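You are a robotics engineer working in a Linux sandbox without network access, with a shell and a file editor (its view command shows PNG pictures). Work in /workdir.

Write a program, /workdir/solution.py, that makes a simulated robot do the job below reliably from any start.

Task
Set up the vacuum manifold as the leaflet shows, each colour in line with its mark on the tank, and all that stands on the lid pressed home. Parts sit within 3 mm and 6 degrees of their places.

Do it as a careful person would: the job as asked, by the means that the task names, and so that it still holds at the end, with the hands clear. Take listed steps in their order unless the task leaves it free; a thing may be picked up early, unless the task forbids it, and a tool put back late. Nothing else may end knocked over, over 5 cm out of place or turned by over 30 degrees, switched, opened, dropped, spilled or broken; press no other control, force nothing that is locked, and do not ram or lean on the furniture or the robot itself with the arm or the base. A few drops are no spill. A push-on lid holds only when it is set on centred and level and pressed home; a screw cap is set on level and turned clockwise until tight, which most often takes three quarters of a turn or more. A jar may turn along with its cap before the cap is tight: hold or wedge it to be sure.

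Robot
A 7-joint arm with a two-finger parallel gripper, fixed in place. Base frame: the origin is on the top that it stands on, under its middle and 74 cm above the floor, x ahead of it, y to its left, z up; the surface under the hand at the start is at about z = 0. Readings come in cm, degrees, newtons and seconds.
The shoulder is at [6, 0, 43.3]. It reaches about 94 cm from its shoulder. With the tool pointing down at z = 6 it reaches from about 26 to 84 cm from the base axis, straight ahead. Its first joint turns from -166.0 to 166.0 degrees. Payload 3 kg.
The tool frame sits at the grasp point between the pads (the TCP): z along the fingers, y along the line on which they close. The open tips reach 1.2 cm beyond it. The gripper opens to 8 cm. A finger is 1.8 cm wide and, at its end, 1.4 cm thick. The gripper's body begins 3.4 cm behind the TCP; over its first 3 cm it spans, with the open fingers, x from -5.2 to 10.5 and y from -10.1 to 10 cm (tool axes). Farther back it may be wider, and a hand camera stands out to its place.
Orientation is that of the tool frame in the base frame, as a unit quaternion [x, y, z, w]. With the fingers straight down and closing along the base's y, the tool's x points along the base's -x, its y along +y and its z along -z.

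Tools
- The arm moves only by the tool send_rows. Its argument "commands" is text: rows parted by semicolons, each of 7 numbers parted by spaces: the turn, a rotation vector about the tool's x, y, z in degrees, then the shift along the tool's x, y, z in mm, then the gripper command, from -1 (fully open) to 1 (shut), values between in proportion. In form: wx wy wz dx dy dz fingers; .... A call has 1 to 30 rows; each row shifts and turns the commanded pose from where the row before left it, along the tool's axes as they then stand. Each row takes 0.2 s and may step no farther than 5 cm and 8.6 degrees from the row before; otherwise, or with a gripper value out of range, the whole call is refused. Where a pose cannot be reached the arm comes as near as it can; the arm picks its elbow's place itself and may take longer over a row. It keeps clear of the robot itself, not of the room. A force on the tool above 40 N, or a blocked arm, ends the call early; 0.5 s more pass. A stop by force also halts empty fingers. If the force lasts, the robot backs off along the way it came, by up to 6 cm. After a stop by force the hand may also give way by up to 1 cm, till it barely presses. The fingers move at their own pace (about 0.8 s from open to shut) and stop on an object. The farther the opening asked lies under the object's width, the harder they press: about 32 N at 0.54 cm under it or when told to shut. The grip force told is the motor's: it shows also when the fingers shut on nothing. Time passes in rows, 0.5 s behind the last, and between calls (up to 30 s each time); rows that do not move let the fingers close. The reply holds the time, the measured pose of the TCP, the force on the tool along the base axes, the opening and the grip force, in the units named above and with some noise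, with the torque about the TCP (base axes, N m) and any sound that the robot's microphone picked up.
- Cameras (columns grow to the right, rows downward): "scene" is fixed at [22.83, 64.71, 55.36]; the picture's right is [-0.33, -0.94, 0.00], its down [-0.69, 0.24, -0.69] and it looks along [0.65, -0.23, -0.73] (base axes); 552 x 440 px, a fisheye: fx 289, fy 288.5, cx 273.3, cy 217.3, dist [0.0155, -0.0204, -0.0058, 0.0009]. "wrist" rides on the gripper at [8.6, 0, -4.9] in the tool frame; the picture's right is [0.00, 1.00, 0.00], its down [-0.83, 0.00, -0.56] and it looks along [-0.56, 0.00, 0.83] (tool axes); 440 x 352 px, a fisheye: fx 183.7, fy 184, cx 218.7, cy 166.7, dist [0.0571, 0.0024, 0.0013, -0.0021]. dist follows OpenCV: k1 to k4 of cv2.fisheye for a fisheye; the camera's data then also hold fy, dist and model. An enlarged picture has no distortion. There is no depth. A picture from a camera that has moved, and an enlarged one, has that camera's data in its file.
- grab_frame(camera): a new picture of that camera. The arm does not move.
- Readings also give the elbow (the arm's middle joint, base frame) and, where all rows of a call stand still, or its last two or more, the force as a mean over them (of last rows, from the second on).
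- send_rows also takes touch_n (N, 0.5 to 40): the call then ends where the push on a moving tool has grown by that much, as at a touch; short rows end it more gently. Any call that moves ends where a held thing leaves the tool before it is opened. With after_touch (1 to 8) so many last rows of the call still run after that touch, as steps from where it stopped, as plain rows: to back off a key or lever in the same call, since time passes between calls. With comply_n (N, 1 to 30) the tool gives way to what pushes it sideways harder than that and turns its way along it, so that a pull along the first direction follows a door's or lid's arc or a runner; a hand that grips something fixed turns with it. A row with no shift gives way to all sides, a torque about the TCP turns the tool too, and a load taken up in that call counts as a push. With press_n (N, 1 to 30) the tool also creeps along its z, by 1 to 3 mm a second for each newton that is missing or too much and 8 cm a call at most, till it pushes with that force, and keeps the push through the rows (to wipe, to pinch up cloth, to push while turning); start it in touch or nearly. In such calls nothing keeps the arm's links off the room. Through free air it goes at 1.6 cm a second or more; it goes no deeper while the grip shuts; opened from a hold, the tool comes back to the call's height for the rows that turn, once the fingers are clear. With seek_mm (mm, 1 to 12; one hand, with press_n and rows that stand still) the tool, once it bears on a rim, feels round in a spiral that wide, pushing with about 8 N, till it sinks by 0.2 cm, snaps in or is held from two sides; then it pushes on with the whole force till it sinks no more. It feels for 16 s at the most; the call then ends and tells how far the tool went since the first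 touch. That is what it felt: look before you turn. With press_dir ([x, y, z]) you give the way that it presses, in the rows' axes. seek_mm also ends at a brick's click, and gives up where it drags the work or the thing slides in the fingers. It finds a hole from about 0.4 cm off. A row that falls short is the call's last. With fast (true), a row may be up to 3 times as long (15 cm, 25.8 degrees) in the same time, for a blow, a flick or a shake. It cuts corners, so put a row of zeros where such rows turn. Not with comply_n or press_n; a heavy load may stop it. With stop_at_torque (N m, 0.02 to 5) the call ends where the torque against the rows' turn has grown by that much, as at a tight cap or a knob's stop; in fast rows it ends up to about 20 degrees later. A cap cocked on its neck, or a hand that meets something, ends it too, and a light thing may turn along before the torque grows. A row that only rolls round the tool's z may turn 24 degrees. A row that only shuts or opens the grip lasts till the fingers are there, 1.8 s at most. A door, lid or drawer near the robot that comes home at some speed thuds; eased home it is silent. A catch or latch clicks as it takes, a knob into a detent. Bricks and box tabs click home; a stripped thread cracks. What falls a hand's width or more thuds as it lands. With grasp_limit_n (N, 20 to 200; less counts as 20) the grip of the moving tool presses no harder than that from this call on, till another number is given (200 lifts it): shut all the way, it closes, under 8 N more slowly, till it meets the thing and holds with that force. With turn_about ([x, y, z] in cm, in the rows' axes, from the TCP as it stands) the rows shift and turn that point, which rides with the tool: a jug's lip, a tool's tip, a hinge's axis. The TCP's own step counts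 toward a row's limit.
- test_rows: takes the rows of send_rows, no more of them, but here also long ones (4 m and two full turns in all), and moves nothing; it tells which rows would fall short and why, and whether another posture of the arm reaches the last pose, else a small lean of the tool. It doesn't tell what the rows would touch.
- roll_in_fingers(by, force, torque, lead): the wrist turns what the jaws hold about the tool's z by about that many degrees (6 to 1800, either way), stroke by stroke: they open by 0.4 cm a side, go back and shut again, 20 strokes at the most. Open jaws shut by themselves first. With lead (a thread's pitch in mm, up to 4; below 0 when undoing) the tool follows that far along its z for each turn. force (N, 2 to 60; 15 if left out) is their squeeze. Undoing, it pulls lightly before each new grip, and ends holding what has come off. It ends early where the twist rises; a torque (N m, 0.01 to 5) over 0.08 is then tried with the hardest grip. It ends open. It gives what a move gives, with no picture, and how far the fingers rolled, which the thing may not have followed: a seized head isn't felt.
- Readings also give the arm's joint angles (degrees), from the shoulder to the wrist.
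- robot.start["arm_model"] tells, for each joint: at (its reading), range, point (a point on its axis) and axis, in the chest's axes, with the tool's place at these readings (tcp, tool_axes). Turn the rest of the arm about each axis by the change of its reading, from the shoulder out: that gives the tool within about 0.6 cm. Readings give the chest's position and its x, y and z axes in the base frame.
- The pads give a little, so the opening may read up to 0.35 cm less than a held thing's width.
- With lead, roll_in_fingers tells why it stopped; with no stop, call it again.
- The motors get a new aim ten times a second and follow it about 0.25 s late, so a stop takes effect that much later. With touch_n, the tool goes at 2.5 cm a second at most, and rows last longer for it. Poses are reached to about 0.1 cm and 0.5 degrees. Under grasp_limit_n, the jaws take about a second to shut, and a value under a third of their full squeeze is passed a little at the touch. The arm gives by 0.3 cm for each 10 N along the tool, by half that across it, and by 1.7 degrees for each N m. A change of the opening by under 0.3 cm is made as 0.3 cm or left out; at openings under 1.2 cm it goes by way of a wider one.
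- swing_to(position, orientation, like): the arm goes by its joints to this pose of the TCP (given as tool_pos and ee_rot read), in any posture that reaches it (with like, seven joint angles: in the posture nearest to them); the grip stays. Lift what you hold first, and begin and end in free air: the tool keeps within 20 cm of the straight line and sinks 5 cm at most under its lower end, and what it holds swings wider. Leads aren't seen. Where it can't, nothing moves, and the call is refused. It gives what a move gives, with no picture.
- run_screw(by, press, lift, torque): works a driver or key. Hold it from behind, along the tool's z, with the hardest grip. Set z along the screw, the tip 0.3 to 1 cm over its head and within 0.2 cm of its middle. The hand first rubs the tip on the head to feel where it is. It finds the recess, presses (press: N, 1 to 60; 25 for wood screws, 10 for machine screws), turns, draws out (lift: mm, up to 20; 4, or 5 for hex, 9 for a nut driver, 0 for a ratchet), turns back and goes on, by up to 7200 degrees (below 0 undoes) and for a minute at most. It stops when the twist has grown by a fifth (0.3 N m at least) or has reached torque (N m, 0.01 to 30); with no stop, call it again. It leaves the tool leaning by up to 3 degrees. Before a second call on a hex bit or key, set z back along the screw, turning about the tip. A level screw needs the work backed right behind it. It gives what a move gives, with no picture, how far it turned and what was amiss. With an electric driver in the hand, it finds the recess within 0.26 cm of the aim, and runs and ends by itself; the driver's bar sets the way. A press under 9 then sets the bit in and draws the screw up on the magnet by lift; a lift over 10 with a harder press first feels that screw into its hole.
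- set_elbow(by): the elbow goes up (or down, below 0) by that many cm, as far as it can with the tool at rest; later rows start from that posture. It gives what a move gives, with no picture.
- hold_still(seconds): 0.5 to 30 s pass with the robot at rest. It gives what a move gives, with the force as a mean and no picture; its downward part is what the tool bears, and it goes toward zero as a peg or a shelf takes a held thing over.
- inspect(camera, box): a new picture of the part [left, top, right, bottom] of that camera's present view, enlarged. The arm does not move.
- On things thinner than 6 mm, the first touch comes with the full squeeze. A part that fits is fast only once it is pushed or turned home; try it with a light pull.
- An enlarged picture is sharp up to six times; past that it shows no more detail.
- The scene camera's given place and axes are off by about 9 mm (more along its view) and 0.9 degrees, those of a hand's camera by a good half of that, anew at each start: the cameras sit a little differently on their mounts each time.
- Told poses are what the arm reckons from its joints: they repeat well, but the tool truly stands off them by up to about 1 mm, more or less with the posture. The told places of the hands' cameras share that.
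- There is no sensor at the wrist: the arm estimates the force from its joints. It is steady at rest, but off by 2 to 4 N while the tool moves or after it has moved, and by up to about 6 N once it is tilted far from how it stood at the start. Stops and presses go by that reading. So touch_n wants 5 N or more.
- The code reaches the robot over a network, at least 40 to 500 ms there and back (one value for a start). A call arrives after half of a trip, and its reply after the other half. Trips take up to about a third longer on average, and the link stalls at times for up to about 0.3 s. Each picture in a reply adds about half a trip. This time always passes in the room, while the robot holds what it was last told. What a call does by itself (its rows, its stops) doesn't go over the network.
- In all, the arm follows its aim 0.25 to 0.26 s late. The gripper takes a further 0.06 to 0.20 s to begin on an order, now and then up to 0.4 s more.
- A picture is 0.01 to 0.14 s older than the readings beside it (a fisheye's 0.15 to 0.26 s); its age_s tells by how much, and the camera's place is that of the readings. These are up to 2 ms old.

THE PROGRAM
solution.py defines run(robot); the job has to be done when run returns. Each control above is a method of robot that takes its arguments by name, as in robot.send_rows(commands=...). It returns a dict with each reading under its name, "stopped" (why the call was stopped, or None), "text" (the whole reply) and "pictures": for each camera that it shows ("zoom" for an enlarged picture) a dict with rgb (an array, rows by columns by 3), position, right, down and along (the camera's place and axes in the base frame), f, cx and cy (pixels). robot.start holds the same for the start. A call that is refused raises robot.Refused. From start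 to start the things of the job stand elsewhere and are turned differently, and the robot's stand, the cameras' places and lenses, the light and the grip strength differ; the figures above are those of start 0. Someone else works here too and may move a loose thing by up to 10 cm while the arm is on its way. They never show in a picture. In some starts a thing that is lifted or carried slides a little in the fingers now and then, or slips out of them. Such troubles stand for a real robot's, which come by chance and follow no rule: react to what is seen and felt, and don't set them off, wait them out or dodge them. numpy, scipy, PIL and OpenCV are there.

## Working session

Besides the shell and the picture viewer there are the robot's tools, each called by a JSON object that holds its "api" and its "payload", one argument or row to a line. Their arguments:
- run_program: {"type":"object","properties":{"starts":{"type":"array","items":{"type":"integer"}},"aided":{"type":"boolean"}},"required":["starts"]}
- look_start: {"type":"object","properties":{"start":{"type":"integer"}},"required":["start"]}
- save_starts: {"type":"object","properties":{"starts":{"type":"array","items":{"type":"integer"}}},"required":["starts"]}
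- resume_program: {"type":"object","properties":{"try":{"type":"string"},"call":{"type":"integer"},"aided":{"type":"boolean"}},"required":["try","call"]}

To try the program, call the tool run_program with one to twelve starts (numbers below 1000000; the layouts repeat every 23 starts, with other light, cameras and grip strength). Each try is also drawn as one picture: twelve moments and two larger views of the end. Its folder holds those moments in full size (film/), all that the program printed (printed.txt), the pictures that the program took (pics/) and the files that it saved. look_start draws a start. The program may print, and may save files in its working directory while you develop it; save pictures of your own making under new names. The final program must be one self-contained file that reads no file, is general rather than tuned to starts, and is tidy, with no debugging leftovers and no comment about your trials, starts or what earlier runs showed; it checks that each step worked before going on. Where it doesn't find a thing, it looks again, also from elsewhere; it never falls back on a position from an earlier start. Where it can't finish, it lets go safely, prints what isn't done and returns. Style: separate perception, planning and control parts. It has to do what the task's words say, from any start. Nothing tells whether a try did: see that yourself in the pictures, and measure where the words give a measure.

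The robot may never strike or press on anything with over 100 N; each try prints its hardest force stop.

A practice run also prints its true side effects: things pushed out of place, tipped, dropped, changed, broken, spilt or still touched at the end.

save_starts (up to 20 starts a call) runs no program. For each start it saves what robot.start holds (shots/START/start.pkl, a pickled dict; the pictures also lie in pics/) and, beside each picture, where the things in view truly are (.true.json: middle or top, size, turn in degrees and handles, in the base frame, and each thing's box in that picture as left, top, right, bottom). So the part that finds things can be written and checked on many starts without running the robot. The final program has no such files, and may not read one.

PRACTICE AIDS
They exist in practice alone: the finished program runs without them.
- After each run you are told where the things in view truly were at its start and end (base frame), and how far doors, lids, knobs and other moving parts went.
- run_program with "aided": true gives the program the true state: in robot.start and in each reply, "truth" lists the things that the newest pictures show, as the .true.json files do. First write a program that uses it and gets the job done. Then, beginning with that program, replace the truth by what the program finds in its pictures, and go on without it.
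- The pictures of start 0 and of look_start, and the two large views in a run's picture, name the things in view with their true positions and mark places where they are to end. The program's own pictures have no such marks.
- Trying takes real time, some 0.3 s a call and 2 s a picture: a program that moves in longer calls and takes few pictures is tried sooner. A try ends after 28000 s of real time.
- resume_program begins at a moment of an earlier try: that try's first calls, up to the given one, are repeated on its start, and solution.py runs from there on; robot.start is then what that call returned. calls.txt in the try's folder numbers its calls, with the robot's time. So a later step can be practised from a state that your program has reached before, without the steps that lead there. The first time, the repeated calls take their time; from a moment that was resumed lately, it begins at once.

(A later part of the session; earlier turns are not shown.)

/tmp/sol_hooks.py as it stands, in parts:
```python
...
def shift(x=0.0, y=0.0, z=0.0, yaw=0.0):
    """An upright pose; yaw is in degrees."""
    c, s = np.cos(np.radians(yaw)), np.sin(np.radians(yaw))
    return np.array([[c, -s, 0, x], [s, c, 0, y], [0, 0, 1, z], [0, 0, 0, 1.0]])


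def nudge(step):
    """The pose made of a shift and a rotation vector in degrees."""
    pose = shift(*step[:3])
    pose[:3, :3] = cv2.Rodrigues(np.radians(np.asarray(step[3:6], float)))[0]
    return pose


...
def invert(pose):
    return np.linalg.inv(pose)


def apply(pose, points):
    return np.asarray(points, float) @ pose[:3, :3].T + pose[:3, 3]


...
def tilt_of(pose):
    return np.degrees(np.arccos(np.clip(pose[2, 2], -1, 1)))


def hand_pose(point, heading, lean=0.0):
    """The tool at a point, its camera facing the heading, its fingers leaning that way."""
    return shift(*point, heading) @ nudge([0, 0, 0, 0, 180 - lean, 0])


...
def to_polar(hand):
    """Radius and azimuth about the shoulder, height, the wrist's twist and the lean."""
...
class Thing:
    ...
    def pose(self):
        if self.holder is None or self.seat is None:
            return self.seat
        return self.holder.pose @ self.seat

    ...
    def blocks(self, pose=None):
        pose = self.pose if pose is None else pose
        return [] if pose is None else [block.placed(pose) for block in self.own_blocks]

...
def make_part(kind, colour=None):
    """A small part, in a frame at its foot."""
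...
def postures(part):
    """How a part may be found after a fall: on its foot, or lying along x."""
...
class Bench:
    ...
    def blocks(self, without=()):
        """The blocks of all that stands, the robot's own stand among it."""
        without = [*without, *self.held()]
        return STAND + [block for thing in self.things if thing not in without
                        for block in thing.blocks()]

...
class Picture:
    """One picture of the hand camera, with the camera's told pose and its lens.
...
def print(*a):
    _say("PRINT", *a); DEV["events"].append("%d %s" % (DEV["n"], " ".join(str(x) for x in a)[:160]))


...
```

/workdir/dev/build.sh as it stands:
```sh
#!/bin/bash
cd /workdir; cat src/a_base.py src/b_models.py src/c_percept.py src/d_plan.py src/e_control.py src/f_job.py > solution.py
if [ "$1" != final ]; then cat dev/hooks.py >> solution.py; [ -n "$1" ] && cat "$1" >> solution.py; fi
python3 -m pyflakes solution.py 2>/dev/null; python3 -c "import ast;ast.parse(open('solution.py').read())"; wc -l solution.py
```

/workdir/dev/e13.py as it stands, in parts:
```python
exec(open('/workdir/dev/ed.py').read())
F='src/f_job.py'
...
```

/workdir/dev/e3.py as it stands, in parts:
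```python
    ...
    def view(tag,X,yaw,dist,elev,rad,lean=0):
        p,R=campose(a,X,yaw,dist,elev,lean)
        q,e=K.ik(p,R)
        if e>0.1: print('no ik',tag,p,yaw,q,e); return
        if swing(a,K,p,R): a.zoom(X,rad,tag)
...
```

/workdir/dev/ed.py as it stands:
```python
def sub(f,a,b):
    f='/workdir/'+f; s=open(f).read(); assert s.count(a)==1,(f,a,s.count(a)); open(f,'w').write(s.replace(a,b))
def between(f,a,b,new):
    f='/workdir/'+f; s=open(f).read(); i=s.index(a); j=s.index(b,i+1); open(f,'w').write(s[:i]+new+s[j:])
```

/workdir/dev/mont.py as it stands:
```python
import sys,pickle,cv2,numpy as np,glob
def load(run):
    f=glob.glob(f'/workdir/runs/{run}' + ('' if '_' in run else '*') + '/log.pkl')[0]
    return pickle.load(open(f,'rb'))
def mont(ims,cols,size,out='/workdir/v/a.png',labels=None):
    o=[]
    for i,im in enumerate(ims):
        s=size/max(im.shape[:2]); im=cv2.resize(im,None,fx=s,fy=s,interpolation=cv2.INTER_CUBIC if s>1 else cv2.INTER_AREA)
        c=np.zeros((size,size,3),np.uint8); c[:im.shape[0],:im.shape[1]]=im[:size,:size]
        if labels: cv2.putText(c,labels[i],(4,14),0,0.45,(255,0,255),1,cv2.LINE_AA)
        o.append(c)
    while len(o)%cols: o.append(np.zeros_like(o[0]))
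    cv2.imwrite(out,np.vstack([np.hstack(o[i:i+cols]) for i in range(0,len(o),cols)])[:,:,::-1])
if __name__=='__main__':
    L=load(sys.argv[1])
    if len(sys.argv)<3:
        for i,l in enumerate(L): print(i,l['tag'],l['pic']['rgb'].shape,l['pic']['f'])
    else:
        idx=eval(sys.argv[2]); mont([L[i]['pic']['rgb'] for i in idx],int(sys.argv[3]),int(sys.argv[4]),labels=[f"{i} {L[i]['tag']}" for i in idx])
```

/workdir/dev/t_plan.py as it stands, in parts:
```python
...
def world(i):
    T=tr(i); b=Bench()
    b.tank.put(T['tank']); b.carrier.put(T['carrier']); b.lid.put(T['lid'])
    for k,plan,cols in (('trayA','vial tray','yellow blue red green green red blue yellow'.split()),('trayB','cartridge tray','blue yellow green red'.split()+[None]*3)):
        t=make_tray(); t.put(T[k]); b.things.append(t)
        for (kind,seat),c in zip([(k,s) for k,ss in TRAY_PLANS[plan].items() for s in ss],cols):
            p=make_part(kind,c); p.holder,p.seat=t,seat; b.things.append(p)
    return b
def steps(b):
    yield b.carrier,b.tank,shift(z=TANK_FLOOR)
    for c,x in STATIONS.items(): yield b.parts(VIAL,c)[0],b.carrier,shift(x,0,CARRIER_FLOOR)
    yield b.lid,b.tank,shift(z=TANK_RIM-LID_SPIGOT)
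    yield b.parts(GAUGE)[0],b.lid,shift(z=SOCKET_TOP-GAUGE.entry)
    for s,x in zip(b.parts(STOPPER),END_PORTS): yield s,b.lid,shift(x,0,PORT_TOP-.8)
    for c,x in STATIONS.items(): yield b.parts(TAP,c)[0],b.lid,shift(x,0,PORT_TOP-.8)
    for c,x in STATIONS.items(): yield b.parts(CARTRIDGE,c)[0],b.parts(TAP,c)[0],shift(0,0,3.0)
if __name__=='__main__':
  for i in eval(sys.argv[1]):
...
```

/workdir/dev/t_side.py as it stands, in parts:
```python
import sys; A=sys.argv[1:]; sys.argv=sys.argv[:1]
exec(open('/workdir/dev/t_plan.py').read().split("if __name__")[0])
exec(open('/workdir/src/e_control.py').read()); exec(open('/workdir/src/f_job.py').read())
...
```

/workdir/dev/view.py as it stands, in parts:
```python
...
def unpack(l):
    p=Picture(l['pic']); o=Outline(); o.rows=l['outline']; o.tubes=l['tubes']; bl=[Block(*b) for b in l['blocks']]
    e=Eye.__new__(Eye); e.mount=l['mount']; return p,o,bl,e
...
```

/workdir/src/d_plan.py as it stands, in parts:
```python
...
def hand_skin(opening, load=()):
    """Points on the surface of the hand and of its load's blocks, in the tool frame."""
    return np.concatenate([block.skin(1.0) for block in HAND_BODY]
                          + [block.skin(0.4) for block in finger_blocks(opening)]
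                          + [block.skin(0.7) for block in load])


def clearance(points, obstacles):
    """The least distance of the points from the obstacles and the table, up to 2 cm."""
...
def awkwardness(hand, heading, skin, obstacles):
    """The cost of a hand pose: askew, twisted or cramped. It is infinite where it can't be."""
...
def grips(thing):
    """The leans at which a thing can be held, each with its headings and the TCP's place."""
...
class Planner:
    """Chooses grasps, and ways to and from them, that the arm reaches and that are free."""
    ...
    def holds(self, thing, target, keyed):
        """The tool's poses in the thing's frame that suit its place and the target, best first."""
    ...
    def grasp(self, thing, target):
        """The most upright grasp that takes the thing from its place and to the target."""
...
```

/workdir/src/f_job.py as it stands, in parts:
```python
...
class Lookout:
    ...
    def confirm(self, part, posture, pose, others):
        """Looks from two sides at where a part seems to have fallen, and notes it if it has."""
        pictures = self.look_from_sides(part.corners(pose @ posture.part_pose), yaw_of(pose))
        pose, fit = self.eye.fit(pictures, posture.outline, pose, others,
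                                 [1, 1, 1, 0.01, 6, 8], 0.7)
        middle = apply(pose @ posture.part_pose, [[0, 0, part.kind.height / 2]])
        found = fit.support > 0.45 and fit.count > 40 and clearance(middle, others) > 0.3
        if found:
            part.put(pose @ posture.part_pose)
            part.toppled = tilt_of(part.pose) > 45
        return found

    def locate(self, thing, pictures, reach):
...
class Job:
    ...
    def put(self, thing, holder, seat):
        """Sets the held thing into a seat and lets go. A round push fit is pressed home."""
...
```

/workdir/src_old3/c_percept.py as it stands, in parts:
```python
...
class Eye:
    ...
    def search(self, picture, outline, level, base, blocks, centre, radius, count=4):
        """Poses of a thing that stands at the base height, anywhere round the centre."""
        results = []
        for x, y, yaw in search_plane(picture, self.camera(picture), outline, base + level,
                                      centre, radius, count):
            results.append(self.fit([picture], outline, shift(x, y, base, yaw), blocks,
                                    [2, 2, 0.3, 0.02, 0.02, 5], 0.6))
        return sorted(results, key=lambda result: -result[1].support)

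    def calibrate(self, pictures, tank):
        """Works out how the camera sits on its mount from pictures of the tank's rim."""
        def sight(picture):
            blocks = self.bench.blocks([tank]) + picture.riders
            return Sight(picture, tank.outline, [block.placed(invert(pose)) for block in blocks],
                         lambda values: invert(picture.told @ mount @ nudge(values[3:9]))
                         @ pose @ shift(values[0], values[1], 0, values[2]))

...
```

```bash
cd /workdir; cat > dev/t_lie.py <<'EOF'
import sys; B=sys.argv[1:]; sys.argv=sys.argv[:1]
exec(open('/workdir/dev/t_plan.py').read().split("if __name__")[0])
import collections
rng=np.random.default_rng(int(B[1])); S=collections.defaultdict(collections.Counter)
for i in eval(B[0]):
    b=world(i); P=Planner(b)
    for th,h,seat in steps(b):
        tg=h.pose@seat
        if th.small and th.kind is not GAUGE and rng.random()<float(B[2]):
            home=(th.holder,th.seat); o=th.pose; tray=th.holder
            for _ in range(200):
                xy=o[:2,3]+rng.normal(size=2)*3; loc=apply(invert(tray.pose),[*xy,0])
                on=abs(loc[0])<9.5 and abs(loc[1])<4.7
                th.put(shift(*xy,TRAY_TOP*on,rng.uniform(0,360))@postures(th)[-1].part_pose); 
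                axis=apply(th.pose,[[0,0,z] for z in np.linspace(0.8,th.kind.height-.3,8)])
                if clearance(axis,b.blocks([th]))>th.kind.width/2-0.02: break
            th.toppled=True; k=th.kind; target=o if k is VIAL else tg
            skin=hand_skin(k.width+OPENING_TO_TAKE); oth=b.blocks([th])
            pick=sorted({l for l,hd,p in grips(th) if awkwardness(th.pose@hand_pose(p,hd[0],l),0,skin,oth)<np.inf})
            res='nopick'
            if pick:
                res='noplace'
                if P.holds(th,target,False):
                    res='noway'
                    try: g=P.grasp(th,target); res='ok'
                    except Stuck: pass
            S[k.name][res]+=1
            if res!='ok' and len(B)>3: print(i,th.name,res,'r %.0f'%to_polar(th.pose)[0],'on' if on else 'off',pick)
            th.toppled=False
        th.put(tg,h)
for k,v in S.items(): print(k,dict(v))
EOF
export OMP_NUM_THREADS=1 OPENBLAS_NUM_THREADS=1; (time python3 dev/t_lie.py "range(0,12)" 1 0.5 v) > /tmp/a.txt 2>&1 & (python3 dev/t_lie.py "range(12,23)" 2 0.5 v) > /tmp/b.txt 2>&1; wait; cut -c1-120 /tmp/a.txt | tail -45; tail -4 /tmp/b.txt
```

```text
2 green vial noplace r 59 on [-100, -95, -90, -85, -80, 55, 60, 65, 70, 75, 80, 85]
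2 red tap nopick r 68 on []
2 yellow tap nopick r 56 on []
3 yellow tap noplace r 56 off [95, 100]
4 blue vial nopick r 71 on []
4 green tap noplace r 76 off [95, 100]
4 red cartridge noplace r 24 off [100]
4 yellow cartridge nopick r 36 off []
5 stopper nopick r 43 on []
5 stopper nopick r 38 on []
5 red tap nopick r 79 on []
5 yellow tap nopick r 65 off []
5 green tap nopick r 83 off []
6 red vial noplace r 63 on [-100, -95, 75, 80, 85]
6 yellow vial noplace r 75 on [-100, -95, -90, -85, 85, 90, 95, 100]
6 green vial nopick r 60 on []
6 stopper nopick r 29 on []
7 yellow vial noplace r 70 on [70, 75, 80, 85, 90, 95, 100]
7 yellow tap noplace r 55 on [-100, -95, -90, -85, -80, -75, -70, -65, -60, 55, 60, 65, 70, 75, 80, 85, 90, 95, 100]
7 blue tap nopick r 56 off []
7 yellow cartridge nopick r 34 on []
8 red vial nopick r 59 off []
8 yellow vial nopick r 74 on []
8 stopper nopick r 39 off []
8 green cartridge nopick r 22 off []
9 yellow vial noplace r 75 on [-100, -95, -90, -85, -80, 80, 85, 90, 95, 100]
9 green tap noplace r 77 off [100]
9 yellow cartridge nopick r 33 off []
10 red vial nopick r 55 on []
10 yellow vial nopick r 73 off []
10 yellow tap noplace r 54 on [-100, -95, -90, -85, -80, -75, -70, -65, -60, -55, -50, 50, 55, 60, 65, 70, 75, 80, 85, 9
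10 red cartridge nopick r 23 on []
10 yellow cartridge nopick r 36 on []
11 green vial noplace r 57 on [-100, -95, -90, 50, 55, 60, 65, 70, 75, 80, 85, 90, 95]
11 green tap noplace r 70 on [-100, -95, -90, -85, -80, -75, -70, -65, -60, 55, 60, 65, 70, 75, 80, 85, 90, 95, 100]
11 red cartridge nopick r 28 on []
11 yellow cartridge noplace r 25 off [90]
vial {'ok': 9, 'noplace': 10, 'nopick': 6}
stopper {'ok': 2, 'nopick': 6}
tap {'nopick': 7, 'ok': 9, 'noplace': 7}
cartridge {'ok': 16, 'noplace': 2, 'nopick': 7}

real	1m22.622s
user	1m21.629s
sys	0m0.104s
vial {'ok': 11, 'noplace': 9, 'nopick': 11}
tap {'ok': 10, 'nopick': 8, 'noplace': 4}
cartridge {'ok': 10, 'nopick': 8, 'noplace': 3, 'noway': 1}
stopper {'ok': 8, 'nopick': 6}
```

```bash
cd /workdir; cat > dev/t_prop.py <<'EOF'
import sys,json,time; sys.argv=sys.argv[:1]
exec(open('/workdir/dev/view.py').read().split("if __name__")[0])
from PIL import Image
run='029_start34'; L=load(run)
J=sorted(glob.glob(f'/workdir/runs/{run}/pics/*_zoom.json')); D=[json.load(open(j)) for j in J]
for l in L:
    if 'confirm' not in l['tag']: continue
    p,o,bl,e=unpack(l); i=[k for k,d in enumerate(D) if np.allclose(d['position'],l['pic']['position'],atol=.02) and abs(d['cx']-l['pic']['cx'])<.2][0]
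    d=dict(D[i-1]); d['rgb']=np.array(Image.open(J[i-1][:-4]+'png').convert('RGB')); pics=[Picture(d),p]
    bl=bl[:-l['nriders']]; po=postures(make_part(TAP,'red'))[-1]; t0=time.time(); res=[]
    for turn,pitch in itertools.product((0,180),(0,-15,20,45)):
        g=l['pose0']@shift(yaw=turn)@nudge([0,0,0.012*abs(pitch),0,-pitch,0])
        for _ in range(2): g,f=e.fit(pics,o,g,bl,[1,1,1,0.01,10,10],0.7)
        res.append((f.support*f.count,f.support,f.count,turn,pitch,tilt_of(g@po.part_pose),apply(g@po.part_pose,[0,0,1.9])))
    res.sort(key=lambda r:-r[0]); print(l['tag'],'%.1fs'%(time.time()-t0))
    for r in res[:3]: print('   %.0f %.2f %d turn %d pitch %d tilt %.0f'%r[:6],r[6])
EOF
export OMP_NUM_THREADS=1; python3 dev/t_prop.py
```

```text
233 confirm red tap 0.9s
   32 0.45 71 turn 0 pitch 45 tilt 42 [73.29 11.39  3.22]
   19 0.36 51 turn 180 pitch -15 tilt 119 [74.03 11.56  3.64]
   18 0.37 47 turn 180 pitch 0 tilt 114 [74.06 11.6   3.61]
247 confirm red tap 0.9s
   46 0.60 77 turn 0 pitch 45 tilt 42 [73.25 11.38  3.21]
   45 0.59 75 turn 0 pitch 20 tilt 42 [73.25 11.38  3.21]
   23 0.44 53 turn 180 pitch -15 tilt 116 [74.03 11.61  3.54]
261 confirm red tap 0.9s
   34 0.46 75 turn 0 pitch 45 tilt 42 [73.26 11.38  3.2 ]
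   14 0.35 41 turn 0 pitch 0 tilt 72 [73.33 11.43  3.11]
   12 0.28 44 turn 0 pitch 20 tilt 61 [73.38 11.41  3.3 ]
268 confirm red tap 0.8s
   7 0.32 23 turn 0 pitch 45 tilt 25 [62.71 14.27  2.82]
   4 0.22 17 turn 180 pitch 45 tilt 38 [62.22 14.32  3.47]
   2 0.12 17 turn 0 pitch 20 tilt 81 [62.78 14.4   2.99]
281 confirm red tap 0.9s
   24 0.37 65 turn 0 pitch 45 tilt 43 [73.38 11.4   3.35]
   19 0.39 49 turn 180 pitch -15 tilt 117 [74.02 11.64  3.53]
   17 0.36 46 turn 0 pitch 0 tilt 70 [73.35 11.5   3.05]
```

```bash
cd /workdir; cat > /tmp/e.py <<'EOF'
exec(open('/workdir/dev/ed.py').read())
between('src/f_job.py', '''        pose, fit = self.eye.fit(pictures, posture.outline, pose, others,''', '''        return found
''', '''        results = []
        for turn, pitch in itertools.product((0, 180), (0, -15, 20, 45)):
            guess = pose @ shift(yaw=turn) @ nudge([0, 0, abs(pitch) / 80, 0, -pitch, 0])
            for _ in range(2):
                guess, fit = self.eye.fit(pictures, posture.outline, guess, others,
                                          [1, 1, 1, 0.01, 10, 10], 0.7)
            results.append((guess @ posture.part_pose, fit))
        pose, fit = max(results, key=lambda result: result[1].support * result[1].count)
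        middle = apply(pose, [[0, 0, part.kind.height / 2]])
        found = fit.support > 0.43 and fit.count > 40 and clearance(middle, others) > 0.3
        if found:
            part.put(pose)
            part.toppled = tilt_of(pose) > 25
''')
sub('src/f_job.py', '"""Looks from two sides at where a part seems to have fallen, and notes it if it has."""', '"""Looks from two sides at where a part seems to lie or to lean; notes it if it does."""')
EOF
python3 /tmp/e.py; dev/build.sh
```

```text
2041 solution.py
```

{"api": "run_program", "payload": {
  "starts": [52,53,54,55,56,57,58,59,60,62,63,64],
  "aided": true
}}

```text
start 52: the program ran to its end; ended at 700 s after 419 calls; force stops 0; side effects: none; picture: runs/031_start52/film.png
truly, at the start (base frame, cm): manifold tank middle [54.9, -17.9, 4.3], turned 178.0 degrees; vial carrier middle [85.6, -17.1, 3.2], turned 165.0 degrees; manifold lid middle [22.4, -24.5, 1.9], turned -179.0 degrees; red vial middle [70.7, -6.7, 3.3], turned -174.0 degrees; yellow vial middle [80.7, -5.7, 3.3], turned -174.0 degrees; green vial middle [65.8, -7.2, 3.3], turned -174.0 degrees; blue vial middle [75.7, -6.2, 3.3], turned -174.0 degrees; red tap middle [75.1, -0.4, 2.9], turned -174.0 degrees; red cartridge middle [27.3, -3.1, 4.3], turned -168.0 degrees; yellow tap middle [65.2, -1.5, 2.9], turned -174.0 degrees; yellow cartridge middle [37.1, -0.9, 4.3], turned -168.0 degrees; green tap middle [80.1, 0.1, 2.9], turned -174.0 degrees; green cartridge middle [32.2, -2.0, 4.3], turned -168.0 degrees; blue tap middle [70.1, -1.0, 2.9], turned -174.0 degrees; blue cartridge middle [42.0, 0.1, 4.3], turned -168.0 degrees; black stopper middle [40.8, 5.5, 2.3], turned -168.0 degrees
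truly, at the end (base frame, cm): manifold tank middle [54.9, -17.9, 4.3], turned 178.0 degrees; vial carrier middle [56.1, -17.9, 4.4], turned 178.0 degrees; manifold lid middle [56.0, -18.1, 9.9], turned 178.0 degrees; red vial middle [62.9, -18.2, 4.5], turned 117.0 degrees; yellow vial middle [59.7, -18.0, 4.5], turned -136.0 degrees; green vial middle [52.6, -17.8, 4.5], turned 133.0 degrees; blue vial middle [49.4, -17.7, 4.5], turned 133.0 degrees; red tap middle [62.8, -18.0, 11.7], turned 177.0 degrees; red cartridge middle [62.8, -18.3, 16.1], turned 178.0 degrees; yellow tap middle [59.6, -17.9, 11.7], turned -179.0 degrees; yellow cartridge middle [59.6, -18.2, 16.1], turned -179.0 degrees; green tap middle [52.4, -17.6, 11.7], turned 178.0 degrees; green cartridge middle [52.4, -17.9, 16.1], turned -21.0 degrees; blue tap middle [49.2, -17.5, 11.7], turned 178.0 degrees; blue cartridge middle [49.2, -17.8, 16.1], turned 178.0 degrees; black stopper middle [66.0, -18.4, 11.1], turned 132.0 degrees
snaps 11 events 4

start 53: the program ran to its end; ended at 716 s after 409 calls; force stops 0; side effects: none; picture: runs/031_start53/film.png
truly, at the start (base frame, cm): manifold tank middle [51.7, -19.4, 4.3], turned 161.0 degrees; vial carrier middle [80.6, -27.8, 3.2], turned -144.0 degrees; manifold lid middle [21.4, -18.6, 1.9], turned -148.0 degrees; red vial middle [70.3, -4.1, 3.3], turned -168.0 degrees; yellow vial middle [80.1, -2.0, 3.3], turned -168.0 degrees; green vial middle [65.4, -5.1, 3.3], turned -168.0 degrees; blue vial middle [75.2, -3.0, 3.3], turned -168.0 degrees; red tap middle [74.0, 2.6, 2.9], turned -168.0 degrees; red cartridge middle [28.4, -4.7, 4.3], turned -171.0 degrees; yellow tap middle [64.2, 0.5, 2.9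], turned -168.0 degrees; yellow cartridge middle [38.2, -3.1, 4.3], turned -171.0 degrees; green tap middle [78.9, 3.7, 2.9], turned -168.0 degrees; green cartridge middle [33.3, -3.9, 4.3], turned -171.0 degrees; blue tap middle [69.1, 1.6, 2.9], turned -168.0 degrees; blue cartridge middle [43.2, -2.3, 4.3], turned -171.0 degrees; black stopper middle [42.3, 3.2, 2.3], turned -171.0 degrees
truly, at the end (base frame, cm): manifold tank middle [51.7, -19.4, 4.3], turned 161.0 degrees; vial carrier middle [52.8, -19.7, 4.4], turned 161.0 degrees; manifold lid middle [52.7, -19.8, 9.9], turned 161.0 degrees; red tap middle [59.3, -21.7, 11.7], turned 161.0 degrees; red cartridge middle [59.2, -22.0, 16.1], turned -19.0 degrees; yellow tap middle [56.2, -20.7, 11.7], turned 159.0 degrees; yellow cartridge middle [56.1, -20.9, 16.1], turned 160.0 degrees; green tap middle [49.4, -18.3, 11.7], turned 162.0 degrees; green cartridge middle [49.3, -18.6, 16.1], turned 162.0 degrees; blue tap middle [46.4, -17.3, 11.7], turned 161.0 degrees; blue cartridge middle [46.3, -17.6, 16.1], turned -174.0 degrees; black stopper middle [43.3, -16.6, 11.1], turned 85.0 degrees; vacuum gauge middle [52.7, -19.8, 12.6], turned 162.0 degrees; leaflet middle [46.7, -42.5, 13.3], turned -178.0 degrees; cartridge holder middle [35.3, -0.8, 0.9], turned -171.0 degrees
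snaps 11 events 2

start 54: the program ran to its end; ended at 687 s after 403 calls; force stops 0; side effects: none; picture: runs/031_start54/film.png
truly, at the start (base frame, cm): manifold tank middle [23.3, -51.4, 4.3], turned 134.0 degrees; vial carrier middle [46.7, -67.0, 3.2], turned 117.0 degrees; manifold lid middle [4.2, -29.4, 1.9], turned 140.0 degrees; red vial middle [47.4, -48.8, 3.3], turned 119.0 degrees; yellow vial middle [52.3, -57.5, 3.3], turned 119.0 degrees; green vial middle [44.9, -44.4, 3.3], turned 119.0 degrees; blue vial middle [49.9, -53.1, 3.3], turned 119.0 degrees; red tap middle [54.9, -50.3, 2.9], turned 119.0 degrees; red cartridge middle [13.3, -22.8, 4.3], turned 129.0 degrees; yellow tap middle [50.0, -41.6, 2.9], turned 119.0 degrees; yellow cartridge middle [19.6, -30.5, 4.3], turned 129.0 degrees; green tap middle [57.4, -54.6, 2.9], turned 119.0 degrees; green cartridge middle [16.4, -26.7, 4.3], turned 129.0 degrees; blue tap middle [52.4, -45.9, 2.9], turned 119.0 degrees; blue cartridge middle [22.8, -34.4, 4.3], turned 129.0 degrees; black stopper middle [27.0, -30.9, 2.3], turned 129.0 degrees
truly, at the end (base frame, cm): manifold tank middle [23.3, -51.5, 4.3], turned 134.0 degrees; manifold lid middle [23.9, -52.1, 9.9], turned 134.0 degrees; red cartridge middle [28.7, -57.0, 16.1], turned -46.0 degrees; yellow cartridge middle [26.4, -54.7, 16.1], turned 134.0 degrees; green tap middle [21.6, -49.3, 11.7], turned 132.0 degrees; green cartridge middle [21.4, -49.5, 16.1], turned 132.0 degrees; blue tap middle [19.4, -47.0, 11.7], turned 132.0 degrees; blue cartridge middle [19.2, -47.2, 16.1], turned 153.0 degrees; black stopper middle [17.0, -44.9, 11.1], turned 59.0 degrees; vacuum gauge middle [23.9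, -52.1, 12.6], turned 134.0 degrees; leaflet middle [13.4, -73.6, 13.3], turned 134.0 degrees; cartridge holder middle [20.2, -26.9, 0.9], turned 129.0 degrees
snaps 11 events 4

start 55: the program ran to its end; ended at 735 s after 414 calls; force stops 0; side effects: none; picture: runs/031_start55/film.png
truly, at the start (base frame, cm): manifold tank middle [51.8, -6.4, 4.3], turned -173.0 degrees; vial carrier middle [82.0, -6.2, 3.2], turned 159.0 degrees; manifold lid middle [22.7, -12.4, 1.9], turned 166.0 degrees; red vial middle [67.5, 10.2, 3.3], turned -176.0 degrees; yellow vial middle [77.4, 11.0, 3.3], turned -176.0 degrees; green vial middle [62.5, 9.9, 3.3], turned -176.0 degrees; blue vial middle [72.5, 10.6, 3.3], turned -176.0 degrees; red tap middle [72.0, 16.4, 2.9], turned -176.0 degrees; red cartridge middle [30.0, 10.0, 4.3], turned 161.0 degrees; yellow tap middle [62.1, 15.6, 2.9], turned -176.0 degrees; yellow cartridge middle [39.4, 6.7, 4.3], turned 161.0 degrees; green tap middle [77.0, 16.7, 2.9], turned -176.0 degrees; green cartridge middle [34.7, 8.4, 4.3], turned 161.0 degrees; blue tap middle [67.0, 16.0, 2.9], turned -176.0 degrees; blue cartridge middle [44.1, 5.1, 4.3], turned 161.0 degrees; black stopper middle [46.0, 10.2, 2.3], turned 161.0 degrees
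truly, at the end (base frame, cm): manifold tank middle [51.9, -6.4, 4.3], turned -173.0 degrees; vial carrier middle [52.9, -6.2, 4.4], turned -173.0 degrees; manifold lid middle [52.8, -6.4, 9.9], turned -173.0 degrees; red tap middle [59.5, -5.3, 11.7], turned -173.0 degrees; red cartridge middle [59.5, -5.6, 16.1], turned -173.0 degrees; yellow tap middle [56.3, -5.7, 11.7], turned -174.0 degrees; yellow cartridge middle [56.3, -6.0, 16.1], turned -174.0 degrees; green tap middle [49.2, -6.5, 11.7], turned -173.0 degrees; green cartridge middle [49.2, -6.8, 16.1], turned -173.0 degrees; blue tap middle [46.0, -6.9, 11.7], turned -173.0 degrees; blue cartridge middle [46.0, -7.2, 16.1], turned -146.0 degrees; black stopper middle [42.8, -7.6, 11.1], turned 110.0 degrees; vacuum gauge middle [52.8, -6.4, 12.6], turned -174.0 degrees; leaflet middle [45.1, -35.1, 13.3], turned 179.0 degrees; cartridge holder middle [38.0, 10.1, 0.9], turned 161.0 degrees
snaps 11 events 2

start 56: the program ran to its end; ended at 743 s after 404 calls; force stops 0; side effects: none; picture: runs/031_start56/film.png
truly, at the start (base frame, cm): manifold tank middle [51.2, 25.1, 4.3], turned -145.0 degrees; vial carrier middle [72.3, 47.5, 3.2], turned -142.0 degrees; manifold lid middle [28.6, 2.7, 1.9], turned -144.0 degrees; red vial middle [44.1, 42.5, 3.3], turned -148.0 degrees; yellow vial middle [52.6, 47.8, 3.3], turned -148.0 degrees; green vial middle [39.9, 39.8, 3.3], turned -148.0 degrees; blue vial middle [48.3, 45.1, 3.3], turned -148.0 degrees; red tap middle [45.3, 50.0, 2.9], turned -148.0 degrees; red cartridge middle [19.9, 18.7, 4.3], turned -140.0 degrees; yellow tap middle [36.8, 44.7, 2.9], turned -148.0 degrees; yellow cartridge middle [27.5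, 25.2, 4.3], turned -140.0 degrees; green tap middle [49.5, 52.7, 2.9], turned -148.0 degrees; green cartridge middle [23.7, 21.9, 4.3], turned -140.0 degrees; blue tap middle [41.0, 47.4, 2.9], turned -148.0 degrees; blue cartridge middle [31.4, 28.4, 4.3], turned -140.0 degrees; black stopper middle [27.8, 32.6, 2.3], turned -140.0 degrees
truly, at the end (base frame, cm): manifold tank middle [51.2, 25.1, 4.3], turned -145.0 degrees; vial carrier middle [52.0, 25.8, 4.4], turned -145.0 degrees; manifold lid middle [51.8, 25.8, 9.9], turned -145.0 degrees; red tap middle [57.2, 30.0, 11.7], turned -144.0 degrees; red cartridge middle [57.4, 29.7, 16.1], turned -144.0 degrees; yellow tap middle [54.6, 28.1, 11.7], turned -144.0 degrees; yellow cartridge middle [54.8, 27.9, 16.1], turned -144.0 degrees; green tap middle [48.7, 23.9, 11.7], turned -143.0 degrees; green cartridge middle [48.9, 23.7, 16.1], turned -144.0 degrees; blue tap middle [46.1, 22.1, 11.7], turned -144.0 degrees; blue cartridge middle [46.3, 21.9, 16.1], turned -123.0 degrees; black stopper middle [60.0, 31.6, 11.1], turned 170.0 degrees; black stopper middle [43.7, 20.0, 11.1], turned 140.0 degrees; vacuum gauge middle [51.8, 25.8, 12.6], turned -144.0 degrees; leaflet middle [69.1, 11.1, 13.3], turned -142.0 degrees; cartridge holder middle [23.9, 25.7, 0.9], turned -140.0 degrees
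snaps 11 events 2

start 57: the program ran to its end; ended at 928 s after 441 calls; force stops 1, the hardest at 40 N; side effects: none; picture: runs/031_start57/film.png
truly, at the start (base frame, cm): manifold tank middle [53.0, -7.3, 4.3], turned 178.0 degrees; vial carrier middle [81.5, -9.5, 3.2], turned 171.0 degrees; manifold lid middle [23.1, -12.5, 1.9], turned 171.0 degrees; red vial middle [65.9, 7.2, 3.3], turned 164.0 degrees; yellow vial middle [75.5, 4.5, 3.3], turned 164.0 degrees; green vial middle [61.1, 8.6, 3.3], turned 164.0 degrees; blue vial middle [70.7, 5.9, 3.3], turned 164.0 degrees; red tap middle [72.3, 11.4, 2.9], turned 164.0 degrees; red cartridge middle [29.0, 8.0, 4.3], turned 162.0 degrees; yellow tap middle [62.6, 14.2, 2.9], turned 164.0 degrees; yellow cartridge middle [38.5, 5.0, 4.3], turned 162.0 degrees; green cartridge middle [33.8, 6.5, 4.3], turned 162.0 degrees; blue tap middle [67.5, 12.8, 2.9], turned 164.0 degrees; blue cartridge middle [43.3, 3.4, 4.3], turned 162.0 degrees; black stopper middle [45.0, 8.7, 2.3], turned 162.0 degrees; black stopper middle [40.2, 10.2, 2.3], turned 162.0 degrees
truly, at the end (base frame, cm): manifold tank middle [53.0, -7.3, 4.3], turned 178.0 degrees; vial carrier middle [54.1, -7.2, 4.4], turned 178.0 degrees; manifold lid middle [53.9, -7.2, 9.9], turned 178.0 degrees; blue vial middle [47.3, -7.1, 4.5], turned -137.0 degrees; red tap middle [60.7, -7.1, 11.7], turned 175.0 degrees; red cartridge middle [60.7, -7.4, 16.1], turned 176.0 degrees; yellow tap middle [57.5, -7.0, 11.7], turned 175.0 degrees; yellow cartridge middle [57.5, -7.3, 16.1], turned 175.0 degrees; green tap middle [50.3, -6.8, 11.7], turned 178.0 degrees; green cartridge middle [50.3, -7.1, 16.1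], turned 178.0 degrees; blue tap middle [47.1, -6.7, 11.7], turned 178.0 degrees; blue cartridge middle [47.1, -7.0, 16.1], turned -158.0 degrees; black stopper middle [43.9, -6.9, 11.1], turned 102.0 degrees; vacuum gauge middle [53.9, -7.2, 12.6], turned 178.0 degrees; leaflet middle [60.5, -28.9, 13.3], turned 171.0 degrees; cartridge holder middle [37.0, 8.3, 0.9], turned 162.0 degrees
snaps 11 events 10

start 58: the program ran to its end; ended at 669 s after 402 calls; force stops 0; side effects: none; picture: runs/031_start58/film.png
truly, at the start (base frame, cm): manifold tank middle [24.1, -49.3, 4.3], turned 119.0 degrees; vial carrier middle [41.0, -71.5, 3.2], turned 160.0 degrees; manifold lid middle [3.3, -27.4, 1.9], turned 116.0 degrees; red vial middle [42.1, -44.4, 3.3], turned 137.0 degrees; yellow vial middle [49.4, -51.3, 3.3], turned 137.0 degrees; green vial middle [38.4, -41.0, 3.3], turned 137.0 degrees; blue vial middle [45.7, -47.8, 3.3], turned 137.0 degrees; red tap middle [49.7, -43.6, 2.9], turned 137.0 degrees; red cartridge middle [15.8, -21.9, 4.3], turned 134.0 degrees; yellow tap middle [42.4, -36.8, 2.9], turned 137.0 degrees; yellow cartridge middle [22.8, -29.0, 4.3], turned 134.0 degrees; green tap middle [53.3, -47.1, 2.9], turned 137.0 degrees; green cartridge middle [19.3, -25.5, 4.3], turned 134.0 degrees; blue tap middle [46.1, -40.2, 2.9], turned 137.0 degrees; blue cartridge middle [26.3, -32.6, 4.3], turned 134.0 degrees; black stopper middle [30.3, -28.7, 2.3], turned 134.0 degrees
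truly, at the end (base frame, cm): manifold tank middle [24.1, -49.3, 4.3], turned 119.0 degrees; vial carrier middle [24.8, -50.3, 4.4], turned 120.0 degrees; manifold lid middle [24.5, -50.1, 9.9], turned 120.0 degrees; red tap middle [28.1, -55.9, 11.7], turned 120.0 degrees; red cartridge middle [27.8, -56.0, 16.1], turned -62.0 degrees; yellow tap middle [26.5, -53.1, 11.7], turned 119.0 degrees; yellow cartridge middle [26.3, -53.2, 16.1], turned 119.0 degrees; green tap middle [23.0, -46.8, 11.7], turned 119.0 degrees; green cartridge middle [22.7, -47.0, 16.1], turned 119.0 degrees; blue tap middle [21.4, -44.1, 11.7], turned 119.0 degrees; blue cartridge middle [21.1, -44.2, 16.1], turned 141.0 degrees; black stopper middle [29.4, -58.8, 11.1], turned 74.0 degrees; black stopper middle [19.6, -41.4, 11.1], turned 44.0 degrees; vacuum gauge middle [24.5, -50.1, 12.6], turned 118.0 degrees; leaflet middle [6.9, -65.9, 13.3], turned 134.0 degrees; cartridge holder middle [23.0, -25.3, 0.9], turned 134.0 degrees
snaps 11 events 1

start 59: the program ran to its end; ended at 516 s after 310 calls; force stops 0; side effects: none; picture: runs/031_start59/film.png
truly, at the start (base frame, cm): manifold tank middle [48.8, 23.9, 4.3], turned -135.0 degrees; vial carrier middle [69.8, 46.3, 3.2], turned -129.0 degrees; manifold lid middle [29.3, 3.2, 1.9], turned -137.0 degrees; red vial middle [49.0, 43.2, 3.3], turned -147.0 degrees; yellow vial middle [57.4, 48.6, 3.3], turned -147.0 degrees; green vial middle [44.8, 40.5, 3.3], turned -147.0 degrees; blue vial middle [53.2, 45.9, 3.3], turned -147.0 degrees; red tap middle [50.0, 50.8, 2.9], turned -147.0 degrees; red cartridge middle [22.5, 17.3, 4.3], turned -145.0 degrees; yellow tap middle [41.6, 45.4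, 2.9], turned -147.0 degrees; yellow cartridge middle [30.7, 23.0, 4.3], turned -145.0 degrees; green tap middle [54.2, 53.5, 2.9], turned -147.0 degrees; green cartridge middle [26.6, 20.2, 4.3], turned -145.0 degrees; blue tap middle [45.8, 48.1, 2.9], turned -147.0 degrees; blue cartridge middle [34.8, 25.9, 4.3], turned -145.0 degrees; black stopper middle [31.6, 30.4, 2.3], turned -145.0 degrees
truly, at the end (base frame, cm): manifold tank middle [48.8, 23.9, 4.3], turned -135.0 degrees; vial carrier middle [49.7, 24.5, 4.4], turned -135.0 degrees; manifold lid middle [49.4, 24.5, 9.9], turned -135.0 degrees; red tap middle [54.0, 29.5, 11.7], turned -134.0 degrees; red cartridge middle [22.5, 17.3, 4.3], turned -145.0 degrees; yellow tap middle [51.8, 27.2, 11.7], turned -135.0 degrees; yellow cartridge middle [30.7, 23.0, 4.3], turned -145.0 degrees; green tap middle [42.1, 34.9, 0.7], turned -40.0 degrees; green cartridge middle [26.6, 20.2, 4.3], turned -145.0 degrees; blue tap middle [45.8, 48.0, 2.9], turned -147.0 degrees; blue cartridge middle [34.8, 25.9, 4.3], turned -145.0 degrees; black stopper middle [56.4, 31.6, 11.1], turned -179.0 degrees; black stopper middle [42.4, 17.3, 11.1], turned 149.0 degrees; vacuum gauge middle [49.4, 24.5, 12.6], turned -135.0 degrees; vial holder middle [49.6, 46.8, 0.9], turned -147.0 degrees; cartridge holder middle [27.1, 23.8, 0.9], turned -145.0 degrees
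snaps 5 events 8

start 60: the program ran to its end; ended at 768 s after 416 calls; force stops 0; side effects: none; picture: runs/031_start60/film.png
truly, at the start (base frame, cm): manifold tank middle [33.1, -41.6, 4.3], turned 129.0 degrees; vial carrier middle [50.9, -62.5, 3.2], turned 132.0 degrees; manifold lid middle [6.2, -25.6, 1.9], turned 149.0 degrees; red vial middle [60.3, -50.6, 3.3], turned 151.0 degrees; yellow vial middle [69.0, -55.4, 3.3], turned 151.0 degrees; green vial middle [55.9, -48.2, 3.3], turned 151.0 degrees; blue vial middle [64.7, -53.0, 3.3], turned 151.0 degrees; red tap middle [67.5, -48.0, 2.9], turned 151.0 degrees; red cartridge middle [24.4, -13.1, 4.3], turned 129.0 degrees; yellow tap middle [58.7, -43.1, 2.9], turned 151.0 degrees; yellow cartridge middle [30.6, -20.9, 4.3], turned 129.0 degrees; green tap middle [71.8, -50.4, 2.9], turned 151.0 degrees; green cartridge middle [27.5, -17.0, 4.3], turned 129.0 degrees; blue tap middle [63.1, -45.5, 2.9], turned 151.0 degrees; blue cartridge middle [33.8, -24.8, 4.3], turned 129.0 degrees; black stopper middle [38.0, -21.4, 2.3], turned 129.0 degrees
truly, at the end (base frame, cm): manifold tank middle [33.1, -41.6, 4.3], turned 129.0 degrees; vial carrier middle [33.8, -42.4, 4.4], turned 129.0 degrees; manifold lid middle [33.8, -42.2, 9.9], turned 129.0 degrees; red tap middle [38.3, -47.3, 11.7], turned 129.0 degrees; red cartridge middle [38.1, -47.5, 16.1], turned -96.0 degrees; yellow tap middle [36.3, -44.8, 11.7], turned 129.0 degrees; yellow cartridge middle [36.1, -45.0, 16.1], turned 131.0 degrees; green tap middle [31.7, -39.3, 11.7], turned 130.0 degrees; green cartridge middle [31.5, -39.4, 16.1], turned 129.0 degrees; blue tap middle [29.7, -36.8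, 11.7], turned 129.0 degrees; blue cartridge middle [29.5, -37.0, 16.1], turned 148.0 degrees; black stopper middle [40.1, -50.0, 11.1], turned 84.0 degrees; black stopper middle [27.5, -34.5, 11.1], turned 54.0 degrees; vacuum gauge middle [33.8, -42.2, 12.6], turned 129.0 degrees; cartridge holder middle [31.2, -17.2, 0.9], turned 129.0 degrees; leaflet middle [24.2, -66.0, 13.3], turned 150.0 degrees
snaps 11 events 1

start 62: the program ran to its end; ended at 736 s after 422 calls; force stops 0; side effects: none; picture: runs/031_start62/film.png
truly, at the start (base frame, cm): manifold tank middle [41.3, -36.3, 4.3], turned 136.0 degrees; vial carrier middle [59.3, -59.7, 3.2], turned 137.0 degrees; manifold lid middle [23.7, -14.8, 1.9], turned 133.0 degrees; red vial middle [64.7, -41.9, 3.3], turned 121.0 degrees; yellow vial middle [69.9, -50.5, 3.3], turned 121.0 degrees; green vial middle [62.2, -37.6, 3.3], turned 121.0 degrees; blue vial middle [67.3, -46.2, 3.3], turned 121.0 degrees; red tap middle [72.3, -43.3, 2.9], turned 121.0 degrees; red cartridge middle [32.9, -5.4, 4.3], turned 123.0 degrees; yellow tap middle [67.2, -34.7, 2.9], turned 121.0 degrees; yellow cartridge middle [38.3, -13.9, 4.3], turned 123.0 degrees; green tap middle [74.8, -47.5, 2.9], turned 121.0 degrees; green cartridge middle [35.6, -9.6, 4.3], turned 123.0 degrees; blue tap middle [69.7, -39.0, 2.9], turned 121.0 degrees; blue cartridge middle [41.0, -18.1, 4.3], turned 123.0 degrees; black stopper middle [45.7, -15.1, 2.3], turned 123.0 degrees
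truly, at the end (base frame, cm): manifold tank middle [41.3, -36.4, 4.3], turned 136.0 degrees; vial carrier middle [42.2, -37.2, 4.4], turned 136.0 degrees; manifold lid middle [42.0, -37.2, 9.9], turned 136.0 degrees; red tap middle [47.1, -41.7, 11.7], turned 136.0 degrees; red cartridge middle [46.9, -42.0, 16.2], turned 134.0 degrees; yellow tap middle [44.8, -39.5, 11.7], turned 135.0 degrees; yellow cartridge middle [44.6, -39.7, 16.1], turned 136.0 degrees; green tap middle [39.6, -34.5, 11.7], turned 136.0 degrees; green cartridge middle [39.4, -34.7, 16.1], turned 137.0 degrees; blue tap middle [37.2, -32.3, 11.7], turned 137.0 degrees; blue cartridge middle [37.0, -32.5, 16.1], turned 136.0 degrees; black stopper middle [49.2, -44.1, 11.1], turned 66.0 degrees; black stopper middle [34.7, -30.3, 11.1], turned 61.0 degrees; vacuum gauge middle [42.0, -37.2, 12.6], turned 136.0 degrees; leaflet middle [21.9, -50.9, 13.3], turned 128.0 degrees; cartridge holder middle [39.3, -10.3, 0.9], turned 123.0 degrees
snaps 11 events 8

start 63: the program ran to its end; ended at 745 s after 404 calls; force stops 0; side effects: none; picture: runs/031_start63/film.png
truly, at the start (base frame, cm): manifold tank middle [52.2, -16.2, 4.3], turned -177.0 degrees; vial carrier middle [80.6, -18.3, 3.2], turned 159.0 degrees; manifold lid middle [23.4, -17.9, 1.9], turned -170.0 degrees; red vial middle [75.4, -3.1, 3.3], turned -157.0 degrees; yellow vial middle [84.6, 0.8, 3.3], turned -157.0 degrees; green vial middle [70.8, -5.0, 3.3], turned -157.0 degrees; blue vial middle [80.0, -1.2, 3.3], turned -157.0 degrees; red tap middle [77.8, 4.2, 2.9], turned -157.0 degrees; red cartridge middle [35.3, -4.7, 4.3], turned -160.0 degrees; yellow tap middle [68.6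, 0.3, 2.9], turned -157.0 degrees; yellow cartridge middle [44.7, -1.2, 4.3], turned -160.0 degrees; green tap middle [82.4, 6.1, 2.9], turned -157.0 degrees; green cartridge middle [40.0, -3.0, 4.3], turned -160.0 degrees; blue tap middle [73.2, 2.2, 2.9], turned -157.0 degrees; blue cartridge middle [49.4, 0.5, 4.3], turned -160.0 degrees; black stopper middle [47.5, 5.7, 2.3], turned -160.0 degrees
truly, at the end (base frame, cm): manifold tank middle [52.2, -16.2, 4.3], turned -177.0 degrees; vial carrier middle [53.3, -16.1, 4.4], turned -177.0 degrees; manifold lid middle [53.1, -16.1, 9.9], turned -177.0 degrees; red vial middle [60.0, -15.7, 4.5], turned 123.0 degrees; yellow vial middle [56.9, -15.8, 4.5], turned 138.0 degrees; green vial middle [49.7, -16.3, 4.5], turned 138.0 degrees; blue vial middle [46.5, -16.5, 4.5], turned 138.0 degrees; red tap middle [59.9, -15.5, 11.7], turned -177.0 degrees; red cartridge middle [59.9, -15.7, 16.1], turned -156.0 degrees; yellow tap middle [56.7, -15.6, 11.7], turned -175.0 degrees; yellow cartridge middle [56.7, -15.9, 16.1], turned -175.0 degrees; green tap middle [49.5, -16.0, 11.7], turned -177.0 degrees; green cartridge middle [49.5, -16.3, 16.1], turned -152.0 degrees; blue tap middle [46.3, -16.2, 11.7], turned -175.0 degrees; blue cartridge middle [46.3, -16.5, 16.1], turned -176.0 degrees; black stopper middle [63.1, -15.6, 11.1], turned 137.0 degrees
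snaps 11 events 2

start 64: the program ran to its end; ended at 491 s after 280 calls; force stops 0; side effects: none; picture: runs/031_start64/film.png
truly, at the start (base frame, cm): manifold tank middle [39.9, -37.3, 4.3], turned 130.0 degrees; vial carrier middle [63.2, -58.0, 3.2], turned 133.0 degrees; manifold lid middle [17.0, -21.2, 1.9], turned 133.0 degrees; red vial middle [58.6, -33.7, 3.3], turned 143.0 degrees; yellow vial middle [66.5, -39.7, 3.3], turned 143.0 degrees; green vial middle [54.6, -30.7, 3.3], turned 143.0 degrees; blue vial middle [62.5, -36.7, 3.3], turned 143.0 degrees; red tap middle [66.0, -32.1, 2.9], turned 143.0 degrees; red cartridge middle [38.8, -8.5, 4.3], turned 104.0 degrees; yellow tap middle [58.0, -26.1, 2.9], turned 143.0 degrees; yellow cartridge middle [41.2, -18.2, 4.3], turned 104.0 degrees; green tap middle [70.0, -35.1, 2.9], turned 143.0 degrees; green cartridge middle [40.0, -13.3, 4.3], turned 104.0 degrees; blue tap middle [62.0, -29.1, 2.9], turned 143.0 degrees; blue cartridge middle [42.3, -23.0, 4.3], turned 104.0 degrees; black stopper middle [47.7, -21.7, 2.3], turned 104.0 degrees
truly, at the end (base frame, cm): manifold tank middle [39.9, -37.3, 4.3], turned 130.0 degrees; vial carrier middle [40.6, -38.2, 4.4], turned 130.0 degrees; manifold lid middle [40.4, -38.0, 9.9], turned 130.0 degrees; red tap middle [45.0, -43.1, 11.7], turned 130.0 degrees; red cartridge middle [38.8, -8.5, 4.3], turned 104.0 degrees; yellow tap middle [43.0, -40.6, 11.7], turned 130.0 degrees; yellow cartridge middle [41.2, -18.2, 4.3], turned 104.0 degrees; green tap middle [51.4, -33.1, 0.7], turned 67.0 degrees; green cartridge middle [40.0, -13.3, 4.3], turned 104.0 degrees; blue tap middle [62.0, -29.0, 2.9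], turned 143.0 degrees; blue cartridge middle [42.3, -23.0, 4.3], turned 104.0 degrees; black stopper middle [46.9, -45.7, 11.1], turned 86.0 degrees; black stopper middle [34.0, -30.4, 11.1], turned 55.0 degrees; vacuum gauge middle [40.4, -38.0, 12.6], turned 130.0 degrees; vial holder middle [62.2, -33.0, 0.9], turned 143.0 degrees; cartridge holder middle [43.2, -15.1, 0.9], turned 104.0 degrees
snaps 5 events 6
```

```bash
cd /workdir; for r in runs/031_*; do echo == $r; cut -c1-150 $r/events.txt | grep -v "is set up" | head -24; done
```

```text
== runs/031_start52
251 sought tap True [ 0.15 -0.06  0.16]
307    TRUE held blue tap [-0.13 -0.08 -0.03] yaw -24.7 tilt 1/0.3
315 twist blue tap 24.4
== runs/031_start53
251 sought tap True [-0.06  0.07  0.11]
== runs/031_start54
124    TRUE held lid [0.09 0.03 0.14] yaw 2.7 tilt 0/0.3
124 slid lid [ 0.02 -0.01 -0.27  0.06  0.03  2.52]
128    TRUE held lid [0.01 0.04 0.06] yaw 3.7 tilt 0/0.4
== runs/031_start55
228 twist red tap -4.0
== runs/031_start56
116 Trying again, because the lid is not where it was.
== runs/031_start57
26 stopped in row 8: the held thing left the tool [-7.6, 53.6, 0.6, 69.0, -0.5, 57.5, 1.7]
26 Trying again, because it slipped out of the fingers.
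78 slid yellow vial [-0.02 -0.   -0.17 -0.   -0.15  0.  ]
97 slid green vial [ 0.    0.   -0.14  0.   -0.11 -0.  ]
153 stopped in row 7: the held thing left the tool [24.4, 9.7, 5.0, 171.7, 13.1, -1.6, 94.0]
153 Trying again, because it slipped out of the fingers.
185 twist gauge 5.3
271 stopped in row 4: the force on the tool passed its limit at 40 N (the  [-13.0, 29.3, 4.8, 125.8, -5.9, 25.0, -1.3]
410 slid green cartridge [-0.01 -0.   -0.23 -0.   -0.15  0.  ]
== runs/031_start58
== runs/031_start59
42 sought carrier False [-0.07 -0.03  7.4 ]
43 Trying again, because the carrier did not go in.
202 slid stopper [ 0.03  0.03 -0.15  0.76 -0.76 -0.  ]
225 slid stopper [-0.   -0.   -0.19  0.22 -0.06 -0.  ]
298 heard: thud [36.0, 17.7, 4.9, 120.8, -2.5, 41.6, 5.5]
298 stopped in row 4: the held thing left the tool [36.0, 17.7, 4.9, 120.8, -2.5, 41.6, 5.5]
298 Trying again, because it slipped out of the fingers.
308 Stopped, because there is no free way to the green tap. Not in place: green tap, blue tap, red cartridge, yellow cartridge, green cartridge, blue 
== runs/031_start60
== runs/031_start62
89    TRUE held green vial [-0.01  0.03  0.35] yaw 0.0 tilt 0/0.2
89 slid green vial [-0.    0.   -0.19 -0.   -0.27 -0.  ]
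275    TRUE held green tap [ 0.09 -0.    0.07] yaw -27.5 tilt 1/0.3
278    TRUE held green tap [0.12 0.04 0.1 ] yaw -27.4 tilt 1/0.1
285 out of reach, approached as far as the arm can: row 5 (row 5: joint 7  [52.3, 85.6, -95.4, 148.8, 90.3, 85.1, 118.8]
285 Trying again, because the arm fell short of its aim.
289 twist green tap 28.0
== runs/031_start63
154 sought gauge True [ 0.09 -0.09  0.21]
== runs/031_start64
88 slid green vial [ 0.02 -0.   -0.14  0.   -0.15  0.  ]
265 heard: thud [-39.6, 14.3, 0.9, 126.0, 0.1, 39.7, 4.9]
265 stopped in row 4: the held thing left the tool [-39.6, 14.3, 0.9, 126.0, 0.1, 39.7, 4.9]
265 Trying again, because it slipped out of the fingers.
269 not right green tap  0.78 n 589 [ 0.   -0.    0.   -0.    0.    0.06]
279 Stopped, because there is no free way to the green tap. Not in place: green tap, blue tap, red cartridge, yellow cartridge, green cartridge, blue 
```

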